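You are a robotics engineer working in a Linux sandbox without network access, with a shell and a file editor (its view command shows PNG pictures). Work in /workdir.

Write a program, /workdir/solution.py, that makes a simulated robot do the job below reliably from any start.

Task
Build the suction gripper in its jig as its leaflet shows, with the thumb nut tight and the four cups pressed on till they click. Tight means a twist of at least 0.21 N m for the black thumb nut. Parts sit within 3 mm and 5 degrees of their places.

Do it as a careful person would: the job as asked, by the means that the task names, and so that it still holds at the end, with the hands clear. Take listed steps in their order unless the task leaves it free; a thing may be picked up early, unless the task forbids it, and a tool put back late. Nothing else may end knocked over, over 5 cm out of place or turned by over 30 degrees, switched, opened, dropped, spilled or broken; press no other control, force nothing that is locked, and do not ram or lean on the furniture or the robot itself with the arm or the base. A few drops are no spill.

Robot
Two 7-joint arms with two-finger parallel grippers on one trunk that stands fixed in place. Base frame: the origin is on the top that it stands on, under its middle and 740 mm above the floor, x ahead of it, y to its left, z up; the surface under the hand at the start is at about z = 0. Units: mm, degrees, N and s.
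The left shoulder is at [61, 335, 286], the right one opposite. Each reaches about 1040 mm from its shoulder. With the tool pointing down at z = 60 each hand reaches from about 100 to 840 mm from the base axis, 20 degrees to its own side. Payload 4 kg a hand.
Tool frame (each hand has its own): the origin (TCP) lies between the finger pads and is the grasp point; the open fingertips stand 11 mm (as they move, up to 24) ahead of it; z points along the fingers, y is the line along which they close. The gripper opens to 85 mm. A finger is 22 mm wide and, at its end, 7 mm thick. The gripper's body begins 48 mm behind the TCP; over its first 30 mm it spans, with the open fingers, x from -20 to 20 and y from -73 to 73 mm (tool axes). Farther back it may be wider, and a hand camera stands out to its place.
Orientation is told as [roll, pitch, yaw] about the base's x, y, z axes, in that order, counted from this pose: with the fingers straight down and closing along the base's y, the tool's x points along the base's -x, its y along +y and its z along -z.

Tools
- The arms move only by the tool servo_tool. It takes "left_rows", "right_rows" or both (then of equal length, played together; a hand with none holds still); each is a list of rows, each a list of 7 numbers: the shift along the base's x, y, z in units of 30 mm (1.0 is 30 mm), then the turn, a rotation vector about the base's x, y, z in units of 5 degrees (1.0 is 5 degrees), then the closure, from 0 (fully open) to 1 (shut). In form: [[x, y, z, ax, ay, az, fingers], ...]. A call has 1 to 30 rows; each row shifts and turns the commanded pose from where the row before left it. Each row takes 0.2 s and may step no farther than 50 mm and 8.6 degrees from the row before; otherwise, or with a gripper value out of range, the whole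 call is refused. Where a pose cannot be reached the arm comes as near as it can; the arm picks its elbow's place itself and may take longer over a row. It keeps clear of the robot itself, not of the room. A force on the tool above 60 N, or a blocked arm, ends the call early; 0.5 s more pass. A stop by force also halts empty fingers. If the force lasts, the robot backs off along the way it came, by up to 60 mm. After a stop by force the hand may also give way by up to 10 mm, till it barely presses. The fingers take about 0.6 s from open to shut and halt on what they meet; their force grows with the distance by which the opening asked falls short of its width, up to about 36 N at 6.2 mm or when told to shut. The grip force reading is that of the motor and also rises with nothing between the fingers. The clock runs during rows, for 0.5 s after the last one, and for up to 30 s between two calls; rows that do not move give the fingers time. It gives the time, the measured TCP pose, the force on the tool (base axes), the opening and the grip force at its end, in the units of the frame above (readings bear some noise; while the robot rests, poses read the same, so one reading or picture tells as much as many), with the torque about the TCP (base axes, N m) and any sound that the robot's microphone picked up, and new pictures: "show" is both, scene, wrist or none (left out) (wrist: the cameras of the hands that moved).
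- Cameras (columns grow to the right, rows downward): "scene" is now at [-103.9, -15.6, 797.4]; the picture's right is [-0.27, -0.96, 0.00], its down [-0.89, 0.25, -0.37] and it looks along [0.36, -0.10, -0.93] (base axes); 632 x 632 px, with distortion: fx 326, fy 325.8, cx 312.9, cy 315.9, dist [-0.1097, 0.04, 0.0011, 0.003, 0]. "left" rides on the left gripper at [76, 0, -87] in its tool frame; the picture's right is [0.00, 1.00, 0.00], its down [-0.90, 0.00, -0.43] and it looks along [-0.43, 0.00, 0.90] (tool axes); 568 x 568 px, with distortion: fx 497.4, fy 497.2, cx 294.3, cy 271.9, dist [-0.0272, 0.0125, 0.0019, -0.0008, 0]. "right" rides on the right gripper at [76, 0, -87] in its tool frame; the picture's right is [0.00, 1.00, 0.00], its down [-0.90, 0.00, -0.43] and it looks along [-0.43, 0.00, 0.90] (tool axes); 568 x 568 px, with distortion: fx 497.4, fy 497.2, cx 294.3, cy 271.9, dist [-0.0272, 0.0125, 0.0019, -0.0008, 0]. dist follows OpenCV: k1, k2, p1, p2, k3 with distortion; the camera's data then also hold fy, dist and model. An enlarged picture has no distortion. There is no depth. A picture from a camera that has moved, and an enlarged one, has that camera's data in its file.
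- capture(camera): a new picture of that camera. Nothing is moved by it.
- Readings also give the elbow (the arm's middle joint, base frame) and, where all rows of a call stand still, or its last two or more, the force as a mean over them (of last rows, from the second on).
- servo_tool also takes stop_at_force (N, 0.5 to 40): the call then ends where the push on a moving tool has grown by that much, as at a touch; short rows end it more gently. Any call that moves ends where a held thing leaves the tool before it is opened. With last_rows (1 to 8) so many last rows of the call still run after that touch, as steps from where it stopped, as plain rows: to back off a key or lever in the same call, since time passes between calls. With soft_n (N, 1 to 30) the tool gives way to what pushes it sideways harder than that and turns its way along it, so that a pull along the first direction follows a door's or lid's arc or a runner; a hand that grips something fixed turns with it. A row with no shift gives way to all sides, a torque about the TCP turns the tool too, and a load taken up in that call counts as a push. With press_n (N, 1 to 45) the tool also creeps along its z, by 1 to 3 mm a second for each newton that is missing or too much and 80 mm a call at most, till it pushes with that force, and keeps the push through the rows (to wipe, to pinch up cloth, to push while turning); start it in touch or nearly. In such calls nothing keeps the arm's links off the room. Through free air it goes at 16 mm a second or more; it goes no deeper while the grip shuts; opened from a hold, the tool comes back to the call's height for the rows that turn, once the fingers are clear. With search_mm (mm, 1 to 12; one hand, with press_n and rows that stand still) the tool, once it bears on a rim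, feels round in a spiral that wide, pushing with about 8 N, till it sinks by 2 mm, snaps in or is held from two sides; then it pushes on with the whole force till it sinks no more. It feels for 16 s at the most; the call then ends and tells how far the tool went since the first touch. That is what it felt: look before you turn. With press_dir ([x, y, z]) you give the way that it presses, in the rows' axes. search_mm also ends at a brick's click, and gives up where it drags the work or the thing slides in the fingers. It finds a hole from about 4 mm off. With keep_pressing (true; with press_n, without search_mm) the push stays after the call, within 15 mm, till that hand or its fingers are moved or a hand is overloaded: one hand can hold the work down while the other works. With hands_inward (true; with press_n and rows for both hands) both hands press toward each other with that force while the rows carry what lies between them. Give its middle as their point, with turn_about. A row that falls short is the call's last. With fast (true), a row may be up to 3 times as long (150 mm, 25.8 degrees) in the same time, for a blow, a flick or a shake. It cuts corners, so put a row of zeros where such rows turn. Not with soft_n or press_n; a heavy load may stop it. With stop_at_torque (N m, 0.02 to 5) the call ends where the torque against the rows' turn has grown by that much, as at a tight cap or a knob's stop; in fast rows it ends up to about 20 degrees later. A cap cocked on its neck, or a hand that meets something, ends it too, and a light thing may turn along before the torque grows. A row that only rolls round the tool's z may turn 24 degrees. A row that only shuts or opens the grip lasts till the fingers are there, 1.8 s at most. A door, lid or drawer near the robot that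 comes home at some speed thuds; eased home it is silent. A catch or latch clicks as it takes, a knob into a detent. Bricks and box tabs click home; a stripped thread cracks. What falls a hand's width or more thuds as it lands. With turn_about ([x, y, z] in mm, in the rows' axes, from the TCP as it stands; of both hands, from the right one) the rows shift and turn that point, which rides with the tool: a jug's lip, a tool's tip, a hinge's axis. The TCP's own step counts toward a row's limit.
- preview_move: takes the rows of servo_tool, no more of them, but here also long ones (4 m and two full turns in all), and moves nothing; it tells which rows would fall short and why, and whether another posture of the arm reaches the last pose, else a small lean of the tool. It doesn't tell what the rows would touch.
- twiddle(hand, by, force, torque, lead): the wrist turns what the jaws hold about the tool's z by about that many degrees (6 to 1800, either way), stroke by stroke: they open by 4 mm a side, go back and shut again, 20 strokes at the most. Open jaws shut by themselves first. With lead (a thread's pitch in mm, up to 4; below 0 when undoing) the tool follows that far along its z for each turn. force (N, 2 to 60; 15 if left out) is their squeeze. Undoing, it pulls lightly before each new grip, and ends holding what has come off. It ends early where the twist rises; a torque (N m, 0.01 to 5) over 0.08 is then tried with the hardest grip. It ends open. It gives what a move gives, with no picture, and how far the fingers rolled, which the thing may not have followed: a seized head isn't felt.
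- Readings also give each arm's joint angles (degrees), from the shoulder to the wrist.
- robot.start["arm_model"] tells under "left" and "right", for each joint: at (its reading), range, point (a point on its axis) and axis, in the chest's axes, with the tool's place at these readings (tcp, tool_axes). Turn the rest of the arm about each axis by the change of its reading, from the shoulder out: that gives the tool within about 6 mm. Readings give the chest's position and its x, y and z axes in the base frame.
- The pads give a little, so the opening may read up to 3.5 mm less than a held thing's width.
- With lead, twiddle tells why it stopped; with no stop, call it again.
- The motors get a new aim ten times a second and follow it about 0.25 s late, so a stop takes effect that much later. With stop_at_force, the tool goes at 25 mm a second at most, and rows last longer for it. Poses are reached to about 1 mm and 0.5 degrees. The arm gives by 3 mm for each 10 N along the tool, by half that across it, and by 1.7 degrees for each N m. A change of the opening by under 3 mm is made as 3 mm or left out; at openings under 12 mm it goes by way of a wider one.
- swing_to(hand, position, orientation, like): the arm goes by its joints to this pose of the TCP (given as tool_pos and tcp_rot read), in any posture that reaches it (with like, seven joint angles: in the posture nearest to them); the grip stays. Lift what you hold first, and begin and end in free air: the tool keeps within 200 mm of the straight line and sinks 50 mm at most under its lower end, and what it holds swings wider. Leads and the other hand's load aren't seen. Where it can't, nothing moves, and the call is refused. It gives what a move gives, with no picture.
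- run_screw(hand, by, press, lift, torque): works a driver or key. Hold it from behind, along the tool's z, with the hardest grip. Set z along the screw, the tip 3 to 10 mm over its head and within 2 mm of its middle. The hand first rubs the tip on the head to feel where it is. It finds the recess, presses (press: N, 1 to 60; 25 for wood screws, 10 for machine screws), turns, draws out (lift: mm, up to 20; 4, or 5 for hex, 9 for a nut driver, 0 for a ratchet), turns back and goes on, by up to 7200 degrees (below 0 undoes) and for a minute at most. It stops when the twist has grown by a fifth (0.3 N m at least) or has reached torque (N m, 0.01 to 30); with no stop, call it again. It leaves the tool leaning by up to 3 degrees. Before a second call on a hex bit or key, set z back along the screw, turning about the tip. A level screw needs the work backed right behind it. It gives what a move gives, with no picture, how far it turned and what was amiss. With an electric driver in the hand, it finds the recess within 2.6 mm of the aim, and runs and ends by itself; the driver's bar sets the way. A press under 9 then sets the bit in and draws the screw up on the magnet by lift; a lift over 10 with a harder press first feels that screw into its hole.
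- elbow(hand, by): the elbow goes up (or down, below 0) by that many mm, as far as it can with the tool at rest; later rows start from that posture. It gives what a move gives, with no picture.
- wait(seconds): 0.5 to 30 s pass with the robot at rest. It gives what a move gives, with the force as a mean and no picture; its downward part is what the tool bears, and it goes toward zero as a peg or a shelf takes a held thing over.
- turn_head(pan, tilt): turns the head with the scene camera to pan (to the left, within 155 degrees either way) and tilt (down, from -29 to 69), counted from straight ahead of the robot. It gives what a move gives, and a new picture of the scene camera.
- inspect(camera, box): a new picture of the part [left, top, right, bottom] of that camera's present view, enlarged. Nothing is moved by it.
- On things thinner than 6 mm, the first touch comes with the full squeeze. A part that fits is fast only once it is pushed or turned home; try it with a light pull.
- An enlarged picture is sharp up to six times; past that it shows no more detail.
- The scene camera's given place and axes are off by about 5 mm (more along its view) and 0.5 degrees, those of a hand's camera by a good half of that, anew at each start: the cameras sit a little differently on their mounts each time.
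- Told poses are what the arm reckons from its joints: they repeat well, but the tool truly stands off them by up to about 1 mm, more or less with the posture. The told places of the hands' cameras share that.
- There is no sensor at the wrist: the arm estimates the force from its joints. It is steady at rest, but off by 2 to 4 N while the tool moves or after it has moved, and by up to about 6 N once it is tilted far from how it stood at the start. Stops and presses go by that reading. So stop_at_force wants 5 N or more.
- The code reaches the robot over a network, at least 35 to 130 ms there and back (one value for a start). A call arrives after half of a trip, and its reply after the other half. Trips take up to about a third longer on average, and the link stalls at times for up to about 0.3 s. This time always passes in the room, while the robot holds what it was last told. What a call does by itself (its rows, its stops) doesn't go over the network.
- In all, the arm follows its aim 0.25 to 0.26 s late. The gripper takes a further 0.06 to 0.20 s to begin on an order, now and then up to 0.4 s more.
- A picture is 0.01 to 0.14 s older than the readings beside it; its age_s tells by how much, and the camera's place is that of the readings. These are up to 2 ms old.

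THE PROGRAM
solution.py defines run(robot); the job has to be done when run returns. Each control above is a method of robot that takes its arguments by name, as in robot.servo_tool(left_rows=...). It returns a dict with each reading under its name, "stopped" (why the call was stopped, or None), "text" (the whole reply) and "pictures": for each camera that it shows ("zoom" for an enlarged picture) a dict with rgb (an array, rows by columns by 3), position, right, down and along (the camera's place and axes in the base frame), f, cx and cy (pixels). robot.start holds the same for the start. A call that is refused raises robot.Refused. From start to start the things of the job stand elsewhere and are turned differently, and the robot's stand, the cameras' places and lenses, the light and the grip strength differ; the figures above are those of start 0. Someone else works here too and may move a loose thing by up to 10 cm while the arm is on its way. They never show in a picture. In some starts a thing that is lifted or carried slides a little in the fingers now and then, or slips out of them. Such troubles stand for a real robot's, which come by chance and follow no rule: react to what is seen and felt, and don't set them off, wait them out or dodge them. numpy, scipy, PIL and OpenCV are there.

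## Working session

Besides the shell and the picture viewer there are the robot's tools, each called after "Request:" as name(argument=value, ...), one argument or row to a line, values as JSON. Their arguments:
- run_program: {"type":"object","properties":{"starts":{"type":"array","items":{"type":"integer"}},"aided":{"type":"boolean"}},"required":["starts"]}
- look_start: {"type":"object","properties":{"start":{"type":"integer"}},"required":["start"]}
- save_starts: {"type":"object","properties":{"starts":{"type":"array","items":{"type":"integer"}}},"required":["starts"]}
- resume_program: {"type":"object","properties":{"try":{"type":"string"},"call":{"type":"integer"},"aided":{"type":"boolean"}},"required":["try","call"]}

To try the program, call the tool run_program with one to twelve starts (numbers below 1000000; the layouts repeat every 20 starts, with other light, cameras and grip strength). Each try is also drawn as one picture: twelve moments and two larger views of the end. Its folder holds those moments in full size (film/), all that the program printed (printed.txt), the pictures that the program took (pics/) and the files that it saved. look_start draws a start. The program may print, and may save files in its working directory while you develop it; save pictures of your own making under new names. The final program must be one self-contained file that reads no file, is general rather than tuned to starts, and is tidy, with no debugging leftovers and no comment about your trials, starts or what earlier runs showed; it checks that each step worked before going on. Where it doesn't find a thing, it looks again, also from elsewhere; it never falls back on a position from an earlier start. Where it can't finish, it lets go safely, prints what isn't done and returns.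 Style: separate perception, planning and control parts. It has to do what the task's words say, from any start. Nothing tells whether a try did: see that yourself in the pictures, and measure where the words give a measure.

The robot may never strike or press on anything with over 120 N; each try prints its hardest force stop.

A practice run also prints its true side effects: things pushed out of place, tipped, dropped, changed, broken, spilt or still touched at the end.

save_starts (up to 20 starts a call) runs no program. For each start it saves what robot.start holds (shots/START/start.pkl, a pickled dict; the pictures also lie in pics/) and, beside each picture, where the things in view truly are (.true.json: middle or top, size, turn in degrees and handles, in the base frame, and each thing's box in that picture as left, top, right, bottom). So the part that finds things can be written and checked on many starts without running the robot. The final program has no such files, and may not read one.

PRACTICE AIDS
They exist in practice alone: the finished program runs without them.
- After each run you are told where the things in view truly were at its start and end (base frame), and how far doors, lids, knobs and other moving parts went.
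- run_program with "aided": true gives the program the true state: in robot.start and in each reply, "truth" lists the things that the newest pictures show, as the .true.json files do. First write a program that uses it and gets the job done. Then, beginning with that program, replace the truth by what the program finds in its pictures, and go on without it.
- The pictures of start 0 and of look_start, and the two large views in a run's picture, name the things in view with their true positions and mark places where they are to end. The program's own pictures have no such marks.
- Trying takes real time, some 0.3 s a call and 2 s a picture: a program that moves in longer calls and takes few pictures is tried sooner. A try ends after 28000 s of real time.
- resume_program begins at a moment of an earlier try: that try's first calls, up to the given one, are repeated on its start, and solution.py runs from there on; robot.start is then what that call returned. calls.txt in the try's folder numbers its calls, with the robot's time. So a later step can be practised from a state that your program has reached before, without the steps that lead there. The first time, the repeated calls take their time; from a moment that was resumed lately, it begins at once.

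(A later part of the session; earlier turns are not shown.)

```bash
cd /workdir && cat src/30_plan.py src/40_arm.py
```

```text
# =============================================================================
# Planning
# =============================================================================

@dataclass(frozen=True)
class Grip:
    """A way to take an upright part: where, along which line, and how low the fingertips go."""
    width: float
    tip_height: float
    along: float = 0.0
    yaw: float = 0.0


def all_round(width, tip_height):
    return [Grip(width, tip_height, 0.0, yaw) for yaw in range(0, 360, 15)]


def beside_middle(distance):
    """The two grips on an arm that leave its middle under the camera."""
    return [Grip(22.0, 2.5, distance, 0.0), Grip(22.0, 2.5, -distance, 180.0)]


GRIPS = {
    HUB: [Grip(width, 10.0, 0.0, yaw) for width, yaw in ((42, 0), (42, 180), (56, 90), (56, 270))],
    HOLDER: all_round(20.0, 11.0),
    LONG_ARM: beside_middle(41.0),
    SHORT_ARM: beside_middle(36.0),
    DISC: all_round(34.0, 2.5),
    NUT: all_round(28.0, 4.0),
    CUP: all_round(32.0, 6.0),
}


@dataclass(frozen=True, eq=False)
class Step:
    """A part's place in the jig."""
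    kind: Kind
    seat: np.ndarray
    entry: float            # how far above its seat it first meets anything
    rest: float = 0.0       # and how far above it a light push leaves it


STEPS = ([Step(HUB, flat(0, 0, 0, 10), 7.0)]
         + [Step(HOLDER, flat(x, y, 0, 10), 8.0) for x, y in RING_PLACES]
         + [Step(LONG_ARM, flat(0, 0, 0, 32), 39.0), Step(SHORT_ARM, flat(0, 0, 90, 32), 36.0),
            Step(DISC, flat(0, 0, 0, 46), 25.0), Step(NUT, flat(0, 0, 0, 55), 16.0, 7.5)]
         + [Step(CUP, flat(x, y, 0, 46), 10.0, 2.0) for x, y in RING_PLACES])

OPEN_BY = 18.0          # the opening beyond a part's width on the way down to it
RELEASE_BY = 10.0       # and on the way up from it
LOOK_HEIGHT = 90.0      # above a grasp, for the first look
CARRY_HEIGHT = 88.0     # of a carried part's underside
HOVER_GAP = 6.0         # above a part's entry, for the last look
LEAST_CLEARANCE = 2.5


class Reach:
    """What one arm can reach, judged by where the wrist is from the shoulder."""

    WRIST_BEHIND_TCP = 309.5
    NEAREST, FARTHEST = 262.0, 712.0
    MOST_ROLL = 148.0

    def __init__(self, shoulder):
        self.shoulder = np.array(shoulder, float)
        self.side = 1 if shoulder[1] > 0 else -1

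    def to_wrist(self, tool):
        return tool[:3, 3] - self.WRIST_BEHIND_TCP * tool[:3, 2] - self.shoulder

    def bearing(self, tool):
        x, y, _ = self.to_wrist(tool)
        return math.degrees(math.atan2(y, x))

    def roll(self, tool):
        """The angle of the last joint, about."""
        return wrap(180 + self.side * (self.bearing(tool) - heading(tool)))

    def strain(self, tool):
        """The cost of a pose: 0 for an easy one, infinite out of reach."""
        stretch, roll = norm(self.to_wrist(tool)), abs(self.roll(tool))
        if not self.NEAREST < stretch < self.FARTHEST or roll > self.MOST_ROLL:
            return math.inf
        return max(roll - 110, 0) / 8 + max(300 - stretch, stretch - 670, 0) / 8

    def route(self, start, goal, start_roll=None, lag=1.0, stride=40.0):
        """Poses from start to goal that keep off the shoulder and the last joint's stop.

        With a lag over 1 the tool turns late on the way, under 1 early.
        """
        rolls = [self.roll(start), self.roll(goal)]
        if start_roll is not None:
            rolls[0] = start_roll + wrap(rolls[0] - start_roll)
        yaws = [self.bearing(tool) + self.side * (180 - roll) for tool, roll in zip((start, goal), rolls)]
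        leans = [rotation_vector(turn(z=-yaw) @ tool @ TOOL_DOWN) for tool, yaw in zip((start, goal), yaws)]
        count = int(max(norm(goal[:3, 3] - start[:3, 3]) / stride,
                        math.hypot(yaws[1] - yaws[0], norm(leans[1] - leans[0])) / 7.5)) + 1
        poses = []
        for done in np.arange(1, count) / count:
            turned = done ** lag if lag >= 1 else 1 - (1 - done) ** (1 / lag)
            tool = (shift(*(start[:3, 3] + done * (goal[:3, 3] - start[:3, 3])))
                    @ turn(z=yaws[0] + turned * (yaws[1] - yaws[0]))
                    @ turn(*(leans[0] + turned * (leans[1] - leans[0]))) @ TOOL_DOWN)
            poses.append(self.off_the_shoulder(tool))
        return poses + [goal]

    def off_the_shoulder(self, tool):
        wrist = self.to_wrist(tool)
        wanted = math.sqrt(max(self.NEAREST ** 2 - wrist[2] ** 2, 0.0))
        return shift(*(wrist[:2] * max(wanted / norm(wrist[:2]) - 1, 0.0))) @ tool


def column_points(x, y, radius, height):
    return np.vstack([ring_points(x, y, z, radius, 10.0)[:, :3] for z in np.arange(0, height, 10.0)])


class Room:
    """Points on everything that a hand and its load have to keep clear of."""

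    def __init__(self, clouds):
        self.points = np.vstack(clouds)
        self.tree = cKDTree(self.points)

    def hand_clearance(self, tool, opening):
        near = self.points[self.tree.query_ball_point(apply(tool, (0, 0, -90)), 190.0)]
        inside = apply(inv(tool), near)
        gaps = [norm(np.maximum(low - inside, 0) + np.maximum(inside - high, 0), axis=1).min(initial=50.0)
                for low, high in hand_boxes(opening)]
        return min(gaps)

    def load_clearance(self, thing):
        return float(min(self.tree.query(thing.skin, distance_upper_bound=50.0)[0].min(), 50.0))

    def route_clearance(self, poses, opening, load=None):
        """The least gap on a route; load is a thing with its pose in the tool's frame."""
        gaps = [self.hand_clearance(tool, opening) for tool in poses]
        if load is not None:
            gaps += [self.load_clearance(Thing(load.kind, tool @ load.pose)) for tool in poses]
        return min(gaps)


class Bench:
    """What is known of where things are, and of the steps that are done."""

    def __init__(self, shoulders):
        self.stands = [column_points(x, y, 68.0, 340.0) for x, y, _ in shoulders]
        self.stands.append(column_points(0.0, 0.0, 50.0, 340.0))
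        self.clutter = np.zeros((0, 3))
        self.jig = None
        self.loose, self.done = [], []

    def at_seat(self, step):
        return Thing(step.kind, self.jig.pose @ step.seat)

    @property
    def seated(self):
        return [self.at_seat(step) for step in self.done]

    @property
    def to_do(self):
        return [step for step in STEPS if step not in self.done]

    def wanted(self):
        """How many parts of each kind are still to go in, the easiest to tell first."""
        kinds = [step.kind for step in self.to_do]
        return {kind: kinds.count(kind) for kind in (CUP, HOLDER, LONG_ARM, SHORT_ARM, NUT, HUB, DISC)}

    def room(self, but=None):
        things = [thing for thing in [self.jig] + self.seated + self.loose if thing is not but]
        return Room([thing.skin for thing in things] + self.stands + [self.clutter])

    def over_jig(self, reach, roll, height=190.0):
        """The upright tool pose over the jig at which the last joint has this angle."""
        place = self.jig.pose[:3, 3] + height * UP
        return tool_pose(place, reach.bearing(tool_pose(place)) + reach.side * (180 - roll))

    def route(self, reach, start, start_roll, goal, opening, load=None):
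        """The first roomy route of those that turn evenly, late, early or over the jig, and its least gap."""
        routes = [reach.route(start, goal, start_roll, lag) for lag in (1.0, 3.0, 1 / 3)]
        first, second = (self.over_jig(reach, np.clip(roll, -140, 140), 160.0)
                         for roll in (start_roll, reach.roll(goal)))
        routes.append(reach.route(start, first, start_roll) + reach.route(first, second)
                      + reach.route(second, goal))
        room, best = self.room(), None
        for poses in routes:
            gap = room.route_clearance(poses, opening, load)
            if best is None or gap > best[1] + 1:
                best = poses, gap
            if gap > 10:
                break
        return best

    def free_spots(self, reach):
        """Places on the bench that an arm reaches easily, roomiest first."""
        places = grid(np.arange(180.0, 440.0, 20.0), self.jig.pose[1, 3] + span(240.0, 20.0), [8.0])
        places = places[[reach.strain(tool_pose(place + 30 * UP, reach.side * 150)) == 0 for place in places]]
        gaps = self.room().tree.query(places)[0]
        return [flat(x, y) for x, y, _ in places[np.argsort(-gaps)]]


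def crowding(clearance):
    """The cost of a small gap."""
    return math.inf if clearance < LEAST_CLEARANCE else max(14.0 - clearance, 0.0) ** 2 / 5


def grasp_pose(thing, grip, pitch):
    """The tool's pose for a grip, leaning by pitch about the line along which it closes."""
    bite = 8.0
    place = apply(thing.pose, (grip.along, 0.0, 0.0))
    lean = math.radians(abs(pitch))
    place[2] += grip.tip_height + bite * math.cos(lean) + 11 * math.sin(lean)
    return tool_pose(place, heading(thing.pose) + grip.yaw, pitch) @ shift(z=bite - finger_reach(grip.width))


def look_pose(grasp):
    return raised(grasp, LOOK_HEIGHT)


def carrying(tool, load):
    """The same pose at the height at which a load is carried."""
    return raised(tool, CARRY_HEIGHT - apply(tool @ load.pose, load.kind.shape.skin)[:, 2].min())


def alike_poses(kind, pose):
    """The poses in which a part is the same as in this one."""
    return [pose @ turn(z=yaw) for yaw in range(0, 360, 180 if kind.yaw_step else 15)]


@dataclass
class Plan:
    """How one hand takes a part, and the pose that the part then gets."""
    hand: str
    grip: Grip
    pitch: float
    grasp: np.ndarray
    goal: np.ndarray = None


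def ranked_grasps(thing, reaches, room, ready_hand):
    """The grasps on a thing that are in reach and clear, easiest first."""
    for pitches in ((0,), (-10, 10), (-20, 20), (-30, 30)):
        options = []
        for (hand, reach), grip, pitch in product(reaches.items(), GRIPS[thing.kind], pitches):
            grasp = grasp_pose(thing, grip, pitch)
            cost = max(reach.strain(grasp), reach.strain(look_pose(grasp)))
            if cost < math.inf:
                cost += crowding(room.hand_clearance(grasp, grip.width + OPEN_BY))
                cost += 2.0 * (hand != ready_hand) + abs(reach.roll(grasp)) / 100 + grip.width / 10
                options.append((cost, Plan(hand, grip, pitch, grasp)))
        yield from (plan for cost, plan in sorted(options, key=lambda o: o[0]) if cost < math.inf)


def ranked_goals(load, goals, width, reach, room, start):
    """The goal poses that a held thing can be brought to, easiest first."""
    options = []
    for goal in goals:
        tool = goal @ inv(load.pose)
        cost = max(reach.strain(tool), reach.strain(carrying(tool, load)))
        if cost < math.inf:
            cost += crowding(room.hand_clearance(tool, width + RELEASE_BY) + 4.0)
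            options.append((cost + abs(reach.roll(tool) - reach.roll(start)) / 100, goal))
    return [goal for cost, goal in sorted(options, key=lambda o: o[0]) if cost < math.inf]


def ranked_plans(thing, goals, reaches, room, ready_hand):
    """The ways to take a thing and bring it to one of the goal poses, easiest first."""
    for plan in ranked_grasps(thing, reaches, room, ready_hand):
        load = Thing(thing.kind, inv(plan.grasp) @ thing.pose)
        for goal in ranked_goals(load, goals, plan.grip.width, reaches[plan.hand], room, plan.grasp)[:1]:
            plan.goal = goal
            yield plan


# =============================================================================
# Control
# =============================================================================

class Trouble(Exception):
    """Something went otherwise than planned."""


class Link:
    """The robot, with its latest readings and the sounds that it has heard."""

    def __init__(self, robot):
        self.robot, self.readings, self.sounds = robot, dict(robot.start), []

    def call(self, control, **arguments):
        try:
            reply = getattr(self.robot, control)(**arguments)
        except self.robot.Refused as refusal:
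            raise Trouble(f"{control} was refused: {refusal}") from refusal
        self.readings.update(reply)
        if reply.get("heard"):
            self.sounds.append(str(reply["heard"]))
        return reply

    def picture(self, camera, box):
        return self.call("inspect", camera=camera, box=[int(side) for side in box])["pictures"]["zoom"]


def rows_between(start, poses, closure, fine=True):
    """The rows that lead through the poses; fine ones keep within a row's limits."""
    rows = []
    for before, after in zip([start] + poses, poses):
        step, rotation = after[:3, 3] - before[:3, 3], rotation_vector(after @ inv(before))
        count = int(max(norm(step) / 48, norm(rotation) / 8.4)) + 1 if fine else 1
        rows += [[*map(float, step / 30 / count), *map(float, rotation / 5 / count), closure]] * count
    return rows


def straight(start, goal, stride):
    """Evenly spaced poses on the line to a goal."""
    step, rotation = goal[:3, 3] - start[:3, 3], rotation_vector(goal @ inv(start))
    count = int(norm(step) / stride) + 1
    poses = [turn(*(rotation * k / count)) @ start for k in range(1, count + 1)]
    for k, pose in enumerate(poses, 1):
        pose[:3, 3] = start[:3, 3] + step * k / count
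    return poses


class Arm:
    """One arm with its gripper and its camera."""

    FULL_OPENING = 85.0
    TOUCH = 7.0
    ELBOW_UP = [-42, 8, 0, 88, 0, 84, 132]

    def __init__(self, link, hand):
        self.link, self.hand = link, hand
        joints = link.readings["arm_model"][hand]["point"]
        self.reach = Reach(np.add(link.readings["chest position"], (*joints[0][:2], joints[1][2])))
        self.rest = tool_pose(self.reach.shoulder + (270, self.reach.side * 250, 85), self.reach.side * 90)
        self.picture_size = link.readings["pictures"][hand]["rgb"].shape[1::-1]
        self.closure = 0.0
        self.correction = None
        self.parked = False
        self.lose_aim()

    def reading(self, name):
        return self.link.readings[f"{self.hand}_{name}"]

    @property
    def pose(self):
        pose = shift(*self.reading("tool_pos"))
        pose[:3, :3] = Rotation.from_euler("xyz", self.reading("tcp_rot"), degrees=True).as_matrix()
        return pose @ TOOL_DOWN

    @property
    def width(self):
        return self.reading("grip_width")

    @property
    def roll(self):
        return self.reading("joint angles")[6]

    def bulk(self):
        """Bodies that enclose the arm from its foot to its elbow."""
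        joints = [self.reach.shoulder * (1, 1, 0), self.reach.shoulder, self.reading("elbow")]
        cube = grid(*[(-80, 80)] * 3)
        return [np.vstack([cube + a, cube + b]) for a, b in zip(joints, joints[1:])]

    def lose_aim(self):
        """Takes the measured pose for the commanded one, after a move that the robot steered."""
        self.aim, self.aim_checks = self.pose, 1

    def check_aim(self):
        """Draws the reckoned commanded pose towards the mean of where the tool comes to rest."""
        self.aim_checks += 1
        share, error = max(1 / self.aim_checks, 0.15), inv(self.aim) @ self.pose
        self.aim = self.aim @ twist(share * np.r_[error[:3, 3], rotation_vector(error)])

    def play(self, poses, still=0, **options):
        """Goes through the poses and then stands still for some rows; gives the last reply."""
        self.parked = False
        rows = rows_between(self.aim, poses, self.closure) + [[0.0] * 6 + [self.closure]] * still
        for first in range(0, len(rows), 30):
            reply = self.link.call("servo_tool", **{f"{self.hand}_rows": rows[first:first + 30]}, **options)
            if reply["stopped"] or "press_n" in options:
                self.lose_aim()
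                return reply
        if poses:
            self.aim = poses[-1]
        return reply

    def follow(self, poses):
        """Goes through free air and checks that it got there."""
        reply = self.play(poses, still=2)
        if reply["stopped"]:
            raise Trouble(f"the {self.hand} arm stopped: {reply['stopped']}")
        miss = inv(self.pose) @ poses[-1]
        if norm(miss[:3, 3]) > 5 or norm(rotation_vector(miss)) > 3:
            self.lose_aim()
            raise Trouble(f"the {self.hand} arm fell short of its aim")
        self.check_aim()

    def route_to(self, goal, lag=1.0):
        return self.reach.route(self.aim, goal, self.roll, lag)

    def go_straight(self, goal, stride=25.0):
        self.follow(straight(self.aim, goal, stride))

    def feel_down(self, depth, stride=3.0, force=TOUCH):
        """Goes gently down; tells whether a touch stopped it."""
        start, checks = self.aim, self.aim_checks
        reply = self.play(straight(start, raised(start, -depth), stride), still=1, stop_at_force=force)
        if reply["stopped"] and norm((self.pose - start)[:2, 3]) < 2.5:
            self.aim, self.aim_checks = raised(start, (self.pose - start)[2, 3]), min(checks, 3)
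        return bool(reply["stopped"])

    def ease_off(self):
        """Takes back a push that no stop has ended."""
        depth = (self.pose - self.aim)[2, 3]
        if depth > 1.0:
            self.play(straight(self.aim, raised(self.aim, depth), 5.0), still=1)

    def rise_to(self, height):
        """Goes straight up to at least this height, also from a touch."""
        goal = raised(self.aim, max(height, self.pose[2, 3]) - self.aim[2, 3])
        self.play(straight(self.aim, goal, 15.0), still=2)
        if norm((self.pose - goal)[:3, 3]) > 1.5:
            self.lose_aim()

    def feel_round(self):
        """Feels for the opening under a part that bears on a rim, and pushes it in."""
        self.play([], still=5, press_n=15.0, press_dir=[0.0, 0.0, -1.0], search_mm=2.5)

    def twiddle(self, angle, lead, torque):
        """Turns a nut; tells how far, and whether it was the twist that ended it."""
        reply = self.link.call("twiddle", hand=self.hand, by=angle, lead=lead, torque=torque)
        self.lose_aim()
        self.set_opening(self.width)
        return reply.get("fingers rolled", 0.0), "twist" in (reply["stopped"] or "")

    def set_opening(self, opening):
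        """The opening for the rows that follow."""
        self.closure = float(np.clip(1 - opening / self.FULL_OPENING, 0, 1))

    def open_to(self, opening):
        self.set_opening(opening)
        self.play([], still=3)

    def shut(self):
        self.open_to(0.0)

    def can_follow(self, poses):
        reply = self.link.call("preview_move", **{
            f"{self.hand}_rows": rows_between(self.aim, poses, self.closure, fine=False)})
        return "fall short" not in reply["text"]

    def park(self):
        """Goes from free air to the rest pose, out of the way of the other arm and the head camera."""
        if not self.parked:
            self.follow(self.route_to(self.rest))
            if abs(self.reading("joint angles")[2]) > 25:
                self.link.call("swing_to", hand=self.hand, position=self.rest[:3, 3].tolist(),
                               orientation=[0.0, 0.0, heading(self.rest)], like=self.ELBOW_UP)
                self.lose_aim()
            self.parked = True

    def look(self):
        """A picture from the hand's camera, with the fingers masked."""
        picture = self.link.picture(self.hand, (0, 0, *self.picture_size))
        view = View.of(picture, np.eye(4) if self.correction is None else self.correction)
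        return view.hiding([grid(*box.T) for box in hand_boxes(self.width)[3:]], self.pose)
```

```bash
cd /workdir && cat src/50_job.py dev/shim.py
```

```text
# =============================================================================
# The job
# =============================================================================

SURVEY_STRIPS = ((-500, 150), (-130, 520))
SAFE_HEIGHT = 120.0     # of the TCP, with the fingers clear of all parts
SEAT_TOLERANCE = 1.8
NUT_PITCH, NUT_TORQUE = 1.25, 0.33
CUP_PUSHES = (25.0, 32.0, 40.0)
TRIES_PER_STEP = 3


class Job:
    def __init__(self, robot):
        self.link = Link(robot)
        self.arms = {hand: Arm(self.link, hand) for hand in ("left", "right")}
        self.bench = Bench([arm.reach.shoulder for arm in self.arms.values()])
        self.arm = self.arms["left"]
        self.load = None
        self.head_offset = None

    # ---- moving about ----

    def travel(self, goal, opening=None):
        """Takes the working hand to a pose above the parts."""
        arm = self.arm
        poses, gap = self.bench.route(arm.reach, arm.aim, arm.roll, goal, opening or arm.width, self.load)
        if gap <= 0:
            raise Trouble(f"the {arm.hand} arm has no clear way")
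        arm.follow(poses)

    def withdraw(self):
        arm = self.arm
        if not arm.parked and self.bench.jig is not None:
            self.travel(self.bench.over_jig(arm.reach, np.clip(arm.roll, -120, 120)))
        arm.park()

    def engage(self, arm):
        """Makes this arm the working one."""
        if arm is not self.arm:
            self.withdraw()
            self.arm = arm
        if arm.parked:
            arm.follow(arm.route_to(self.bench.over_jig(arm.reach, 125)))
        if arm.correction is None:
            self.calibrate()

    # ---- knowing where things are ----

    def calibrate(self):
        """Finds how the working hand's camera sits, and with it the jig's true place."""
        arm, bench, views = self.arm, self.bench, []
        for roll in (125, 5, -115):
            arm.follow(arm.route_to(bench.over_jig(arm.reach, roll)))
            views.append(arm.look().without(bench.seated))
        rough = found_near(views[1], JIG, [bench.jig.pose @ turn(z=yaw) for yaw in (-2, 0, 2)], 25)
        correction, support = camera_correction(views, rough)
        if support < 0.4:
            raise Trouble(f"the {arm.hand} hand's camera doesn't make out the jig")
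        arm.correction = correction
        bench.jig = refined(arm.look().without(bench.seated), rough, reach=6.0)

    def head_views(self):
        """Enlarged pictures of the bench from the head, with the arms out of the way."""
        self.withdraw()
        for arm in self.arms.values():
            arm.park()
        whole = View.of(self.link.call("turn_head", pan=0, tilt=62)["pictures"]["scene"])
        views = []
        for strip in SURVEY_STRIPS:
            pixels = whole.project(grid((20, 600), strip, [0]))
            middle, half = (pixels.min(0) + pixels.max(0)) / 2, np.ptp(pixels, axis=0).max() / 2
            middle = np.clip(middle, half, len(whole.rgb) - half)
            views.append(View.of(self.link.picture("scene", (*(middle - half), *(middle + half)))))
        return views

    def survey(self):
        """Finds the loose parts and whatever else is on the bench."""
        bench, views = self.bench, self.head_views()
        robot = [piece for arm in self.arms.values() for piece in arm.bulk()] + [MAST]
        if self.head_offset is None:
            jigs = things_in(views, {JIG: 1})
            if not jigs:
                raise Trouble("the jig isn't to be seen")
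            bench.jig = jigs[0]
            for arm in self.arms.values():
                self.engage(arm)
            self.head_offset = shift(*(bench.jig.pose - jigs[0].pose)[:3, 3])
        views = [view.bare(self.head_offset).without([bench.jig] + bench.seated) for view in views]
        bench.loose = things_in(views, bench.wanted())
        bench.clutter = np.vstack([clutter_in(view.without(bench.loose, 4).hiding(robot, np.eye(4)))
                                   for view in views])

    def see_again(self, thing, radius):
        """Updates a loose thing's pose from the hand's camera."""
        step = thing.kind.yaw_step
        poses = [thing.pose @ turn(z=yaw) for yaw in (span(2 * step, step) if step else [0])]
        seen = found_near(self.arm.look(), thing.kind, poses, radius)
        if seen.score < thing.kind.least_score:
            raise Trouble(f"the {thing.kind.name} isn't where it was")
        thing.pose, thing.score = seen.pose, seen.score

    def measure_load(self):
        """Updates the held part and the jig, both from one picture."""
        arm, bench, view = self.arm, self.bench, self.arm.look()
        self.load = fitted_in_hand(view.bare(), arm.pose, self.load, arm.width)
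        covered = view.without(bench.seated + [Thing(self.load.kind, arm.pose @ self.load.pose)], 6)
        bench.jig = refined(covered, bench.jig, (1.0, 1.0, 0.3, 0.0, 0.0, 0.4), 2.0)

    def looks_seated(self, step):
        bench = self.bench
        view = self.arm.look().among([bench.jig] + [bench.at_seat(s) for s in bench.done if s is not step])
        expected = bench.at_seat(step)
        seen = refined(view, expected, (1.5, 1.5, 3.0, 2.0, 2.0, 2.0))
        return (seen.score > 0.45 and norm(seen.middle - expected.middle) < 3.0
                and angle_between(seen.pose[:3, 2], UP) < 5.0)

    # ---- taking and setting down ----

    def plan_for(self, step, skip):
        """A loose part for the step and a way to bring it there, passing over the first few ways."""
        bench, reaches = self.bench, {hand: arm.reach for hand, arm in self.arms.items()}
        for thing in sorted(bench.loose, key=lambda thing: -thing.score):
            if thing.kind is step.kind:
                goals = alike_poses(step.kind, bench.at_seat(step).pose)
                plans = list(islice(ranked_plans(thing, goals, reaches, bench.room(thing), self.arm.hand), skip + 6))
                for plan in plans[skip:] + plans[:skip]:
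                    self.engage(self.arms[plan.hand])
                    if self.arm.can_follow(self.arm.route_to(look_pose(plan.grasp))[::-4][::-1] + [plan.grasp]):
                        return thing, plan
        raise Trouble(f"no {step.kind.name} is in sight and in reach")

    def take(self, thing, plan):
        arm, grip = self.arm, plan.grip
        arm.set_opening(grip.width + OPEN_BY)
        self.travel(look_pose(plan.grasp), grip.width + OPEN_BY)
        self.see_again(thing, 25)
        grasp = grasp_pose(thing, grip, plan.pitch)
        arm.follow([look_pose(grasp)] + straight(look_pose(grasp), raised(grasp, 30), 20))
        self.see_again(thing, 8)
        grasp = grasp_pose(thing, grip, plan.pitch)
        arm.go_straight(raised(grasp, 28))
        if arm.feel_down(28, 4.0) and (arm.pose - grasp)[2, 3] > 2:
            raise Trouble(f"the fingers met something on the way down to the {thing.kind.name}")
        arm.shut()
        if not grip.width - (14 if thing.kind is CUP else 4.5) < arm.width < grip.width + 2.5:
            raise Trouble(f"the fingers didn't get the {thing.kind.name}")
        self.bench.loose.remove(thing)
        self.load = Thing(thing.kind, inv(arm.pose) @ thing.pose)
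        self.load.pose[1, 3] = 0.0
        arm.go_straight(carrying(arm.aim, self.load), 15)

    def let_go(self):
        self.arm.ease_off()
        self.arm.open_to(max(self.arm.width, 32.0 if self.load.kind is CUP else 0.0) + RELEASE_BY)
        self.load = None

    def set_down(self):
        """Stands the held part on a free spot of the bench."""
        arm, load, room = self.arm, self.load, self.bench.room()
        goals = (goal for spot in self.bench.free_spots(arm.reach)
                 for goal in ranked_goals(load, alike_poses(load.kind, spot), arm.width, arm.reach, room, arm.aim))
        goal = next(goals, None)
        if goal is None:
            raise Trouble(f"there is no room to set the {load.kind.name} down")
        tool = goal @ inv(load.pose)
        self.travel(carrying(tool, load))
        arm.go_straight(raised(tool, 15), 15)
        arm.feel_down(22, 2.0)
        self.let_go()
        arm.rise_to(SAFE_HEIGHT)
        self.bench.loose.append(Thing(load.kind, goal, 1.0))

    # ---- putting a part in ----

    def line_up(self, step, in_jig):
        """Holds the part right above its place; gives the tool's pose with the part seated."""
        arm = self.arm
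        for _ in range(3):
            self.measure_load()
            tool = self.bench.jig.pose @ in_jig @ inv(self.load.pose)
            hover = raised(tool, step.entry + HOVER_GAP)
            miss = inv(arm.pose) @ hover
            arm.go_straight(hover)
            if norm(miss[:3, 3]) < 2.0 and norm(rotation_vector(miss)) < 2.0:
                break
        return tool

    def insert(self, step, goal):
        """Lowers the held part into its place."""
        arm, in_jig = self.arm, inv(self.bench.jig.pose) @ goal
        tool = goal @ inv(self.load.pose)
        self.travel(carrying(tool, self.load))
        arm.go_straight(raised(tool, step.entry + HOVER_GAP), 15)
        for _ in range(3):
            tool = self.line_up(step, in_jig)
            arm.feel_down(step.entry + HOVER_GAP + 3.0, 2.0)
            if (arm.pose - tool)[2, 3] > step.rest + SEAT_TOLERANCE:
                arm.feel_round()
            if (arm.pose - tool)[2, 3] < step.rest + SEAT_TOLERANCE:
                return
            arm.rise_to(tool[2, 3] + step.entry + HOVER_GAP)
        raise Trouble(f"the {step.kind.name} doesn't go into its place")

    def press_home(self, sounds_before):
        """Presses the held cup down till it clicks."""
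        for force in CUP_PUSHES:
            self.arm.feel_down(force / 2 + 8, 1.5, force)
            self.arm.ease_off()
            if any("snap" in sound or "click" in sound for sound in self.link.sounds[sounds_before:]):
                return
        raise Trouble("the suction cup doesn't click")

    def tighten(self, step):
        """Takes the nut anew with the tool upright, and turns it down till a further try doesn't turn it."""
        arm, nut = self.arm, self.bench.at_seat(step)
        nut.pose = shift(z=step.rest) @ flat(*nut.pose[:2, 3], heading(arm.aim), nut.pose[2, 3])
        arm.follow(straight(arm.aim, grasp_pose(nut, GRIPS[NUT][0], 0.0), 5.0))
        for _ in range(10):
            rolled, tight = arm.twiddle(1800, NUT_PITCH, NUT_TORQUE)
            if tight and rolled < 20:
                return
        raise Trouble("the thumb nut doesn't come tight")

    def assemble(self, step, tries):
        thing, plan = self.plan_for(step, 2 * tries)
        self.take(thing, plan)
        sounds_before = len(self.link.sounds)
        self.insert(step, plan.goal)
        if step.kind is CUP:
            self.press_home(sounds_before)
        self.let_go()
        if step.kind is NUT:
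            self.tighten(step)
        self.arm.rise_to(max(self.arm.pose[2, 3] + 70, SAFE_HEIGHT))
        if not self.looks_seated(step):
            print(f"the {step.kind.name} doesn't look seated")
        self.bench.done.append(step)

    # ---- the whole ----

    def recover(self):
        """Gets the working hand empty and above the parts."""
        arm = self.arm
        if self.load is not None:
            arm.shut()
            if arm.width > 8.0:
                arm.rise_to(carrying(arm.pose, self.load)[2, 3])
                self.set_down()
            self.load = None
        elif arm.closure == 1.0:
            arm.open_to(arm.width + OPEN_BY)
        arm.rise_to(SAFE_HEIGHT)

    def complete(self, step):
        for tries in range(TRIES_PER_STEP):
            try:
                if tries:
                    self.recover()
                if tries or self.head_offset is None:
                    self.survey()
                return self.assemble(step, tries // 2)
            except Trouble as trouble:
                print(f"{step.kind.name}: {trouble}")
        raise Trouble(f"giving up on the {step.kind.name}")

    def run(self):
        try:
            while self.bench.to_do:
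                self.complete(self.bench.to_do[0])
        except Trouble as trouble:
            print(f"{trouble}; not done:", ", ".join(step.kind.name for step in self.bench.to_do))
        self.recover()
        self.withdraw()


def run(robot):
    Job(robot).run()


# ---------------- development shim ----------------
import pickle as _pk, time as _tm, builtins as _bi, traceback as _tb
_log=None; _n=[0]; _truth={}
def print(*a):
    _log.write('## '+' '.join(str(x) for x in a)+'\n'); _log.flush()
def _r(x,n=1): return np.round(np.array(x,float),n).tolist()
_call0=Link.call
def _call(self,control,**k):
    r=_call0(self,control,**k); _n[0]+=1
    h='left' if 'left_rows' in k else 'right' if 'right_rows' in k else k.get('hand')
    s=f"{_n[0]:3d} t{self.readings['time_s']:.0f} {control[:7]}"
    if control=='preview_move': s+=' '+r['text'][:150]
    elif h:
        o={a:b for a,b in k.items() if 'rows' not in a and a!='hand'}
        if h+'_rows' in k: s+=f" n{len(k[h+'_rows'])} d{_r(np.sum(k[h+'_rows'],0)[:3]*30)}"
        s+=f" {h[0]} {o or ''} p{r[h+'_tool_pos']} r{r[h+'_tcp_rot']} F{r[h+'_contact_force']} w{r[h+'_grip_width']} j{round(r[h+'_joint angles'][2])},{round(r[h+'_joint angles'][6])}"
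        known=('left joints','right joints','left_','right_','time_s','chest','head pan','truth','pictures')
        extra=[l for l in r['text'].split('\n') if l.strip() and not l.startswith(known)]
        if r['stopped'] or extra: s+=f" T{r[h+'_torque']} STOP={r['stopped']} | "+' / '.join(l for l in extra if l!=r['stopped'])[:400]
        ks=[a for a in r if not a.startswith(known) and a not in('text','stopped')]
        if ks: s+=' KEYS '+str({a:r[a] for a in ks})[:300]
    else: s+=' '+str(k.get('camera',''))
    _log.write(s+'\n'); _log.flush()
    return r
Link.call=_call
_V=[]
_ref0=refined
def refined(view,thing,spread=ON_BENCH,reach=2.5,axes=np.eye(4)):
    t=_ref0(view,thing,spread,reach,axes)
    if view.eye[2]<600 and spread is not ON_BENCH:
        d=inv(axes)[:3,:3]
        print(f'   fit {thing.kind.name} d{_r(d@(t.middle-thing.middle),2)} r{_r(d@rotation_vector(t.pose@inv(thing.pose)))} s{t.score:.2f}')
    if view.eye[2]<600:
        _V.append(dict(n=_n[0],kind=thing.kind.name,before=thing.pose,after=t.pose,score=t.score,spread=spread,reach=reach,axes=axes,pose=view.pose,f=view.focal,c=view.centre,hidden=np.packbits(view.hidden)))
    return t
_ml0=Job.measure_load
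_NM={'hub':'hub','cup holder':'holder','long blue arm':'blue arm','short black arm':'black arm','clamp disc':'disc','thumb nut':'nut','suction cup':'suction cup'}
def _ml(self):
    b=self.load.pose; _ml0(self); T=Thing(self.load.kind,self.arm.pose@self.load.pose)
    c=[t for t in self.link.readings.get('truth',[]) if t['name'].endswith(_NM[T.kind.name]) and norm(T.middle-t['centre'])<40]
    s=f"HELD {T.kind.name} s{self.load.score:.2f} moved{_r(apply(self.load.pose,T.kind.shape.middle)-apply(b,T.kind.shape.middle))} {_r(rotation_vector(self.load.pose@inv(b)))} tilt {angle_between(T.pose[:3,2],UP):.1f}"
    if c: t=min(c,key=lambda t:norm(T.middle-t['centre'])); s+=f" TRUE d{_r(inv(self.arm.pose)[:3,:3]@(t['centre']-T.middle))} tilt {t['tilt']}"
    print(s)
Job.measure_load=_ml
_lu0=Job.line_up
def _lu(self,*a):
    _truth['tool']=t=_lu0(self,*a); return t
Job.line_up=_lu
_fd0=Arm.feel_down
def _fd(self,*a,**k):
    r=_fd0(self,*a,**k)
    if 'tool' in _truth and norm((self.pose-_truth['tool'])[:2,3])<8: print('GAP',round((self.pose-_truth['tool'])[2,3],1))
    return r
Arm.feel_down=_fd
_fr0=Arm.feel_round
def _fr(self): _fr0(self); print('SEARCH GAP',_r((self.pose-_truth['tool'])[:3,3]))
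Arm.feel_round=_fr
_sv0=Job.survey
def _sv(self):
    _sv0(self); b=self.bench; print('SURVEY',[(t.kind.name[-4:],*np.rint(t.middle[:2]).astype(int).tolist(),round(t.score,2)) for t in b.loose],'MISSING' if len(b.loose)<len(b.to_do) else '')
    _pk.dump(dict(clutter=b.clutter,loose=[(t.kind.name,t.pose) for t in b.loose],jig=b.jig.pose),open(f'survey{_n[0]}.pkl','wb'))
Job.survey=_sv
_tk0=Job.take
def _tk(self,thing,plan):
    print('TAKE',thing.kind.name,_r(thing.middle,0),plan.hand,plan.grip.yaw,plan.pitch); _tk0(self,thing,plan)
Job.take=_tk
_rt0=Bench.route
def _rt(self,*a):
    r=_rt0(self,*a)
    if r[1]<8: print('TIGHT route',round(r[1],1))
    return r
Bench.route=_rt
_rc0=Job.recover
def _rc(self):
    k=self.load and self.load.kind; _rc0(self)
    if k and 'truth' in self.link.readings:
        T=self.link.robot.capture(camera=self.arm.hand)['truth']+self.link.robot.capture(camera='scene')['truth']; _n[0]+=2
        print('LANDED',{(t['name'][-6:],*map(round,t['centre']),'tilt',t['tilt']) for t in T if t['name'].endswith(_NM[k.name]) or t['tilt']>3 and 'leafl' not in t['name'] and t['centre'][1]>self.bench.jig.pose[1,3]-350},'tool',_r(self.arm.pose[:3,3],0),'jig',_r(self.bench.jig.pose[:2,3],0))
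Job.recover=_rc
_run0=run
def run(robot):
    global _log
    _log=open('log.txt','w'); t0=_tm.process_time()
    try: _run0(robot)
    except Exception: print(_tb.format_exc()); _bi.print(_tb.format_exc()[-400:])
    finally:
        print('cpu',round(_tm.process_time()-t0)); _pk.dump(_V,open('fits.pkl','wb'))
```

```bash
cd /workdir && ls runs runs/018_start6 && cat dev/sm.py dev/lg.py dev/fits.py dev/lib.py dev/mont.py dev/seed.py dev/ed.py dev/t_cal.py dev/t_bias.py
```

```text
runs:
002_start0
003_start0
004_start0
005_start0
006_start17
007_start100
007_start104
007_start106
007_start119
008_start104
008_start106
008_start109
008_start112
008_start117
008_start119
009_start0
010_start0
011_start0
012_start0
013_start0
014_start0
015_start0
016_start0
017_start0
017_start1
017_start2
017_start3
018_start10
018_start11
018_start4
018_start5
018_start6
018_start7
018_start8
018_start9

runs/018_start6:
calls.txt
film
film.png
fits.pkl
log.txt
pics
printed.txt
solution.py
survey25.pkl
survey44.pkl
survey51.pkl
import sys,re,glob
# one line a part: sm.py RUN ; only odd things
for run in sorted(glob.glob('/workdir/runs/'+sys.argv[1]+'*'),key=lambda r:int(r.split('start')[-1])):
    print('=====',run.split('/')[-1]); n=0; out=[]; 
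    for l in open(run+'/log.txt'):
        l=l.rstrip(); m=re.match(r' *(\d+) t',l)
        if m:
            n=int(m[1])
            s=re.search(r'STOP=(.*?) \| (.*?)( KEYS|$)',l)
            if s and ('left the tool' in l or 'above' in s[1] or 'blocked' in s[1] or ('heard' in l and 'snap' not in l)): print(n,'STOP',s[1][:90],'|',re.findall(r'heard: [a-z ]*',l))
            if 'fall short' in l: print(n,l[:170])
            continue
        l=l[3:] if l.startswith('##') else l
        l=l.replace(', ',',')
        if l.strip().startswith('fit'):
            m=re.match(r' *fit (.*) d\[(.*)\] r\[(.*)\] s(.*)',l); last=(m[1],[float(x) for x in m[2].split(',')],[float(x) for x in m[3].split(',')],float(m[4])); continue
        if l.startswith('TAKE'):
            if not l.endswith(' 0'): print(n,l)
            take=l[5:]; continue
        if l.startswith('SURVEY'):
            if "-s" in sys.argv: print(n,l[:420])
            elif "MISSING" in l: print(n,"MISSING")
            continue
        if l.startswith('HELD'):
            v=[float(x) for x in re.findall(r'-?\d+\.\d+',l)]
            if v[0]<.45 or max(map(abs,v[1:7]))>1.6 or (len(v)>8 and max(map(abs,v[8:11]))>2.1): print(n,l)
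            continue
        if l.startswith('GAP'):
            g=float(l.split()[1])
            if g>1.8 and not(4<g<6 and "holder" in take) and not('nut' in take and 4<g<9.3): print(n,l,take)
            continue
        if l.startswith('SEARCH') and float(l.split(',')[-1][:-1])<1.0: continue
        if "look seated" in l: print(n,l,last); continue
        print(n,l[:200])
import sys,re,glob
# compact log: lg.py run [from to] ; -a all lines
a=[x for x in sys.argv[1:] if x!='-a']; full='-a' in sys.argv
for run in sorted(glob.glob('/workdir/runs/'+a[0]+'*')):
    lo,hi=(int(a[1]),int(a[2])) if len(a)>1 else (0,9999); n=0; print('=====',run.split('/')[-1])
    for l in open(run+'/log.txt'):
        l=l.rstrip()
        m=re.match(r' *(\d+) t',l)
        if m: n=int(m[1])
        if not lo<=n<=hi: continue
        l=l.replace('stopped in row','row').replace('the force on the tool changed by as much as was asked; the commanded pose now lies on the row\'s line, as far along as the tool got','TOUCH').replace('servo_t ','').replace(', ',',').replace("{'stop_at_force': 7.0}",'sf')
        l=re.sub(r' T\[.*?\]','',l); l=re.sub(r' KEYS.*','',l); l=re.sub(r'\((left|right) hand\): ','',l)
        if l.startswith('##'): print(f'{n}',l[2:].strip()[:300])
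        elif not m: print(l[:200])
        elif full and 'inspect' not in l or ('STOP' in l and not l.endswith('TOUCH | ')) or 'short' in l: print(l[:430])
from lib import *
from PIL import Image
import os
K={k.name:k for k in list(KN.values())+[JIG]}
def picmap(run):
    N=[int(l.split()[0]) for l in open(run+'/log.txt') if ' inspect ' in l and not l.startswith('#')]
    return dict(zip(N,sorted(glob.glob(run+'/pics/*_zoom.png'),key=lambda f:int(f.split('/')[-1].split('_')[0]))))
def load(run,only=None):
    M=picmap(run)
    F=pickle.load(open(run+'/fits.pkl','rb'))
    F=[f for f in F if only is None or only(f)]
    for f in F:
        fn=[M[max(k for k in M if k<=f['n'])]]
        rgb=np.array(Image.open(fn[0]).convert('RGB')); v=View(rgb,f['pose'],f['f'],f['c']); v.hidden=np.unpackbits(f['hidden'])[:v.hidden.size].reshape(v.hidden.shape)>0
        f['view']=v; f['K']=K[f['kind']]
    return F
def draw(v,k,pose,size=500,crop=True):
    pts,px,n=v.edges_of(k.shape,pose); ok=v.shows(px)
    c=(px.min(0)+px.max(0))/2; h=np.ptp(px,axis=0).max()/2+25
    if not crop or k is JIG: c=np.array([284,284]); h=284
    s=size/(2*h); M=np.array([[s,0,(h-c[0])*s],[0,s,(h-c[1])*s]])
    im=cv2.warpAffine(v.rgb,M,(size,size),flags=cv2.INTER_CUBIC)
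    im=(255*(im/255.)**.75).astype(np.uint8)
    for q,o in zip(px,ok):
        if o: cv2.circle(im,tuple(np.rint((q*s+M[:,2])*8).astype(int)),9,(0,255,0),-1,cv2.LINE_AA,3)
    return np.ascontiguousarray(im[::-1,::-1])
if __name__=='__main__':
    os.system('rm -f /tmp/a.png')
    run=glob.glob('/workdir/runs/'+sys.argv[1]+'*')[0]; F=load(run,lambda f:f['n'] in [int(a.rstrip('jpr')) for a in sys.argv[2:]]); ims=[]
    for a in sys.argv[2:]:
        n=int(a.rstrip('jpr')); G=[f for f in F if f['n']==n and (f['kind']=='jig')==a.endswith('j')]
        if a.endswith('r') or not G: im=cv2.resize(np.array(Image.open(picmap(run)[n]).convert('RGB'))[::-1,::-1],(450,450)); s=''
        else: f=max(G,key=lambda f:f['score']); im=draw(f['view'],f['K'],f['before' if a.endswith('p') else 'after'],450); s=f"{f['score']:.2f}"
        cv2.putText(im,f"{a} {s}",(4,16),0,.55,(255,255,0),1,cv2.LINE_AA); ims.append(im)
    sheet(ims,cols=min(4,len(ims)))
import glob,pickle,sys,time
src=''.join(open(f).read() for f in sorted(glob.glob('/workdir/src/*.py')))
open('/tmp/all_src.py','w').write(src)
sys.path.insert(0,'/tmp')
from all_src import *
KN={'gripper hub':HUB,'brass cup holder':HOLDER,'long blue arm':LONG_ARM,'short black arm':SHORT_ARM,'clamp disc':DISC,'black thumb nut':NUT,'red suction cup':CUP}
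def things(truth):
    return [Thing(KN[t['name']],flat(t['centre'][0],t['centre'][1],t['yaw'])) for t in truth if t['name'] in KN]
def sheet(ims,out='/tmp/a.png',cols=3,size=None):
    ims=[cv2.resize(i,(size,size),interpolation=cv2.INTER_AREA) if size else i for i in ims]
    ims=[np.dstack([i]*3) if i.ndim==2 else i for i in ims]
    while len(ims)%cols: ims.append(0*ims[0])
    cv2.imwrite(out,np.vstack([np.hstack(ims[i:i+cols]) for i in range(0,len(ims),cols)])[...,::-1])
import sys
from PIL import Image, ImageDraw
def mont(files,out,cols=2,size=None,rot=0,label=True):
    ims=[Image.open(f).convert('RGB').rotate(rot) for f in files]
    if size: ims=[i.resize((size,int(size*i.height/i.width)),Image.LANCZOS) for i in ims]
    w=max(i.width for i in ims); h=max(i.height for i in ims)
    rows=(len(ims)+cols-1)//cols
    M=Image.new('RGB',(w*cols,h*rows))
    for k,i in enumerate(ims):
        if label: ImageDraw.Draw(i).text((3,3),files[k].split('/')[-1],fill=(255,255,0))
        M.paste(i,((k%cols)*w,(k//cols)*h))
    M.save(out)
if __name__=='__main__':
    out,cols,size,rot=sys.argv[1:5]
    mont(sys.argv[5:],out,int(cols),int(size),int(rot))


def _seed(robot, n):
    job=Job(robot)
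    job.jig=Thing(JIG,flat(319.458,-99.567,90.1,0.609))
    job.arms['left'].correction=np.array([[1.0,0.00061,-0.00158,-0.25123],[-0.00062,0.99997,-0.00707,0.72352],[0.00158,0.00707,0.99997,2.30219],[0,0,0,1.0]])
    job.seated=[Thing(s.kind,job.jig.pose@s.seat) for s in STEPS[:n]]
    return job
_l0=Link.__init__
def _li(self,robot):
    _l0(self,robot)
    if 'arm_model' not in self.readings: print('no arm model',list(self.readings))
    self.readings.setdefault('pictures',{})
    for h in('left','right'): self.readings['pictures'].setdefault(h,{'rgb':np.zeros((568,568,3))})
Link.__init__=_li
def sub(f,a,b):
    s=open(f).read(); assert s.count(a)==1,(f,a,s.count(a)); open(f,'w').write(s.replace(a,b))
def between(f,a,b,new):
    s=open(f).read(); assert s.count(a)==1,(f,a,s.count(a)); i=s.index(a); j=s.index(b,i+1) if b else len(s); open(f,'w').write(s[:i]+new+s[j:])
from fits import *
import json,re
np.set_printoptions(suppress=True,precision=2,linewidth=200)
def calviews(run):
    """raw calibration views per arm"""
    M=picmap(run); L={int(l.split()[0]):l for l in open(run+'/log.txt') if re.match(r' *\d+ t',l)}
    out={}
    for h in('left','right'):
        ns=[n for n in sorted(M) if L[n].rstrip().endswith(h)][:3]; V=[]
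        for n in ns:
            j=json.load(open(M[n][:-4]+'.json')); j=j.get('camera',j) if isinstance(j.get('camera'),dict) else j
            j['rgb']=np.array(Image.open(M[n]).convert('RGB')); v=View.of(j)
            tool=v.pose@inv(CAM); V.append(v.hiding([grid(*b.T) for b in hand_boxes(85)[3:]],tool))
        out[h]=V
    return out
CAM=np.eye(4); CAM[:3]=np.column_stack([(0,1,0),(-.90,0,-.43),(-.43,0,.90),(76,0,-87)]); CAM=rigid(CAM)
JT={0:(320,-100),1:(320,-50),2:(320,-50),3:(320,-50),4:(320,-50),5:(320,50),6:(320,-50),7:(320,50),8:(270,-50),9:(270,0),10:(320,0),11:(320,-100)}
if __name__=='__main__':
  A=[]
  for run in sorted(glob.glob('/workdir/runs/018*')):
    s=int(run.split('start')[-1])
    for h,V in calviews(run).items():
        J=Thing(JIG,flat(*JT[s],90)); rough=found_near(V[1],JIG,[J.pose@turn(z=y) for y in(-2,0,2)],25)
        c,sup=camera_correction(V,rough); six=np.r_[c[:3,3],rotation_vector(c)]; A.append(six)
        F=[refined(View(v.rgb,v.pose@c,v.focal,v.centre),rough,reach=6.) for v in V]
        print(s,h,six,round(sup,2),np.array([np.r_[f.pose[:2,3]-JT[s],wrap(heading(f.pose),90)] for f in F]).ravel())
  print(np.mean(A,0),np.std(A,0))
from t_cal import *
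import collections
def start_truth(s):
    T={}
    for f in glob.glob(f'/workdir/shots/{s%20}/pics/*.true.json'):
        for x in json.load(open(f))['things']: T[x['name'],tuple(x['centre'])]=x
    return things(T.values())
if __name__=='__main__':
  E=collections.defaultdict(list)
  for run in sorted(glob.glob('/workdir/runs/018*')):
    s=int(run.split('start')[-1]); T=start_truth(s); F=pickle.load(open(run+'/fits.pkl','rb')); js=''
    for f in F:
        tool=f['pose']@inv(CAM); R=tool[:3,:3].T
        if f['kind']=='jig':
            if f['spread'][0]<2:
                d=f['after'][:3,3]-(*JT[s],0); E['jig hover'].append(R@d); js+=f" {np.round(d,1)}{f['score']:.1f}"
        elif f['spread']==ON_BENCH and f['score']>.5:
            c=[t for t in T if t.kind.name==f['kind'] and norm((t.pose-f['after'])[:2,3])<6]
            if c: E[f['kind']+(' hi' if tool[2,3]>95 else ' lo')].append(R@(f['after']-c[0].pose)[:3,3])
    if s in(7,8): print(s,js)
  for k in sorted(E): print(k,len(E[k]),np.mean(E[k],0),np.std(E[k],0))
```

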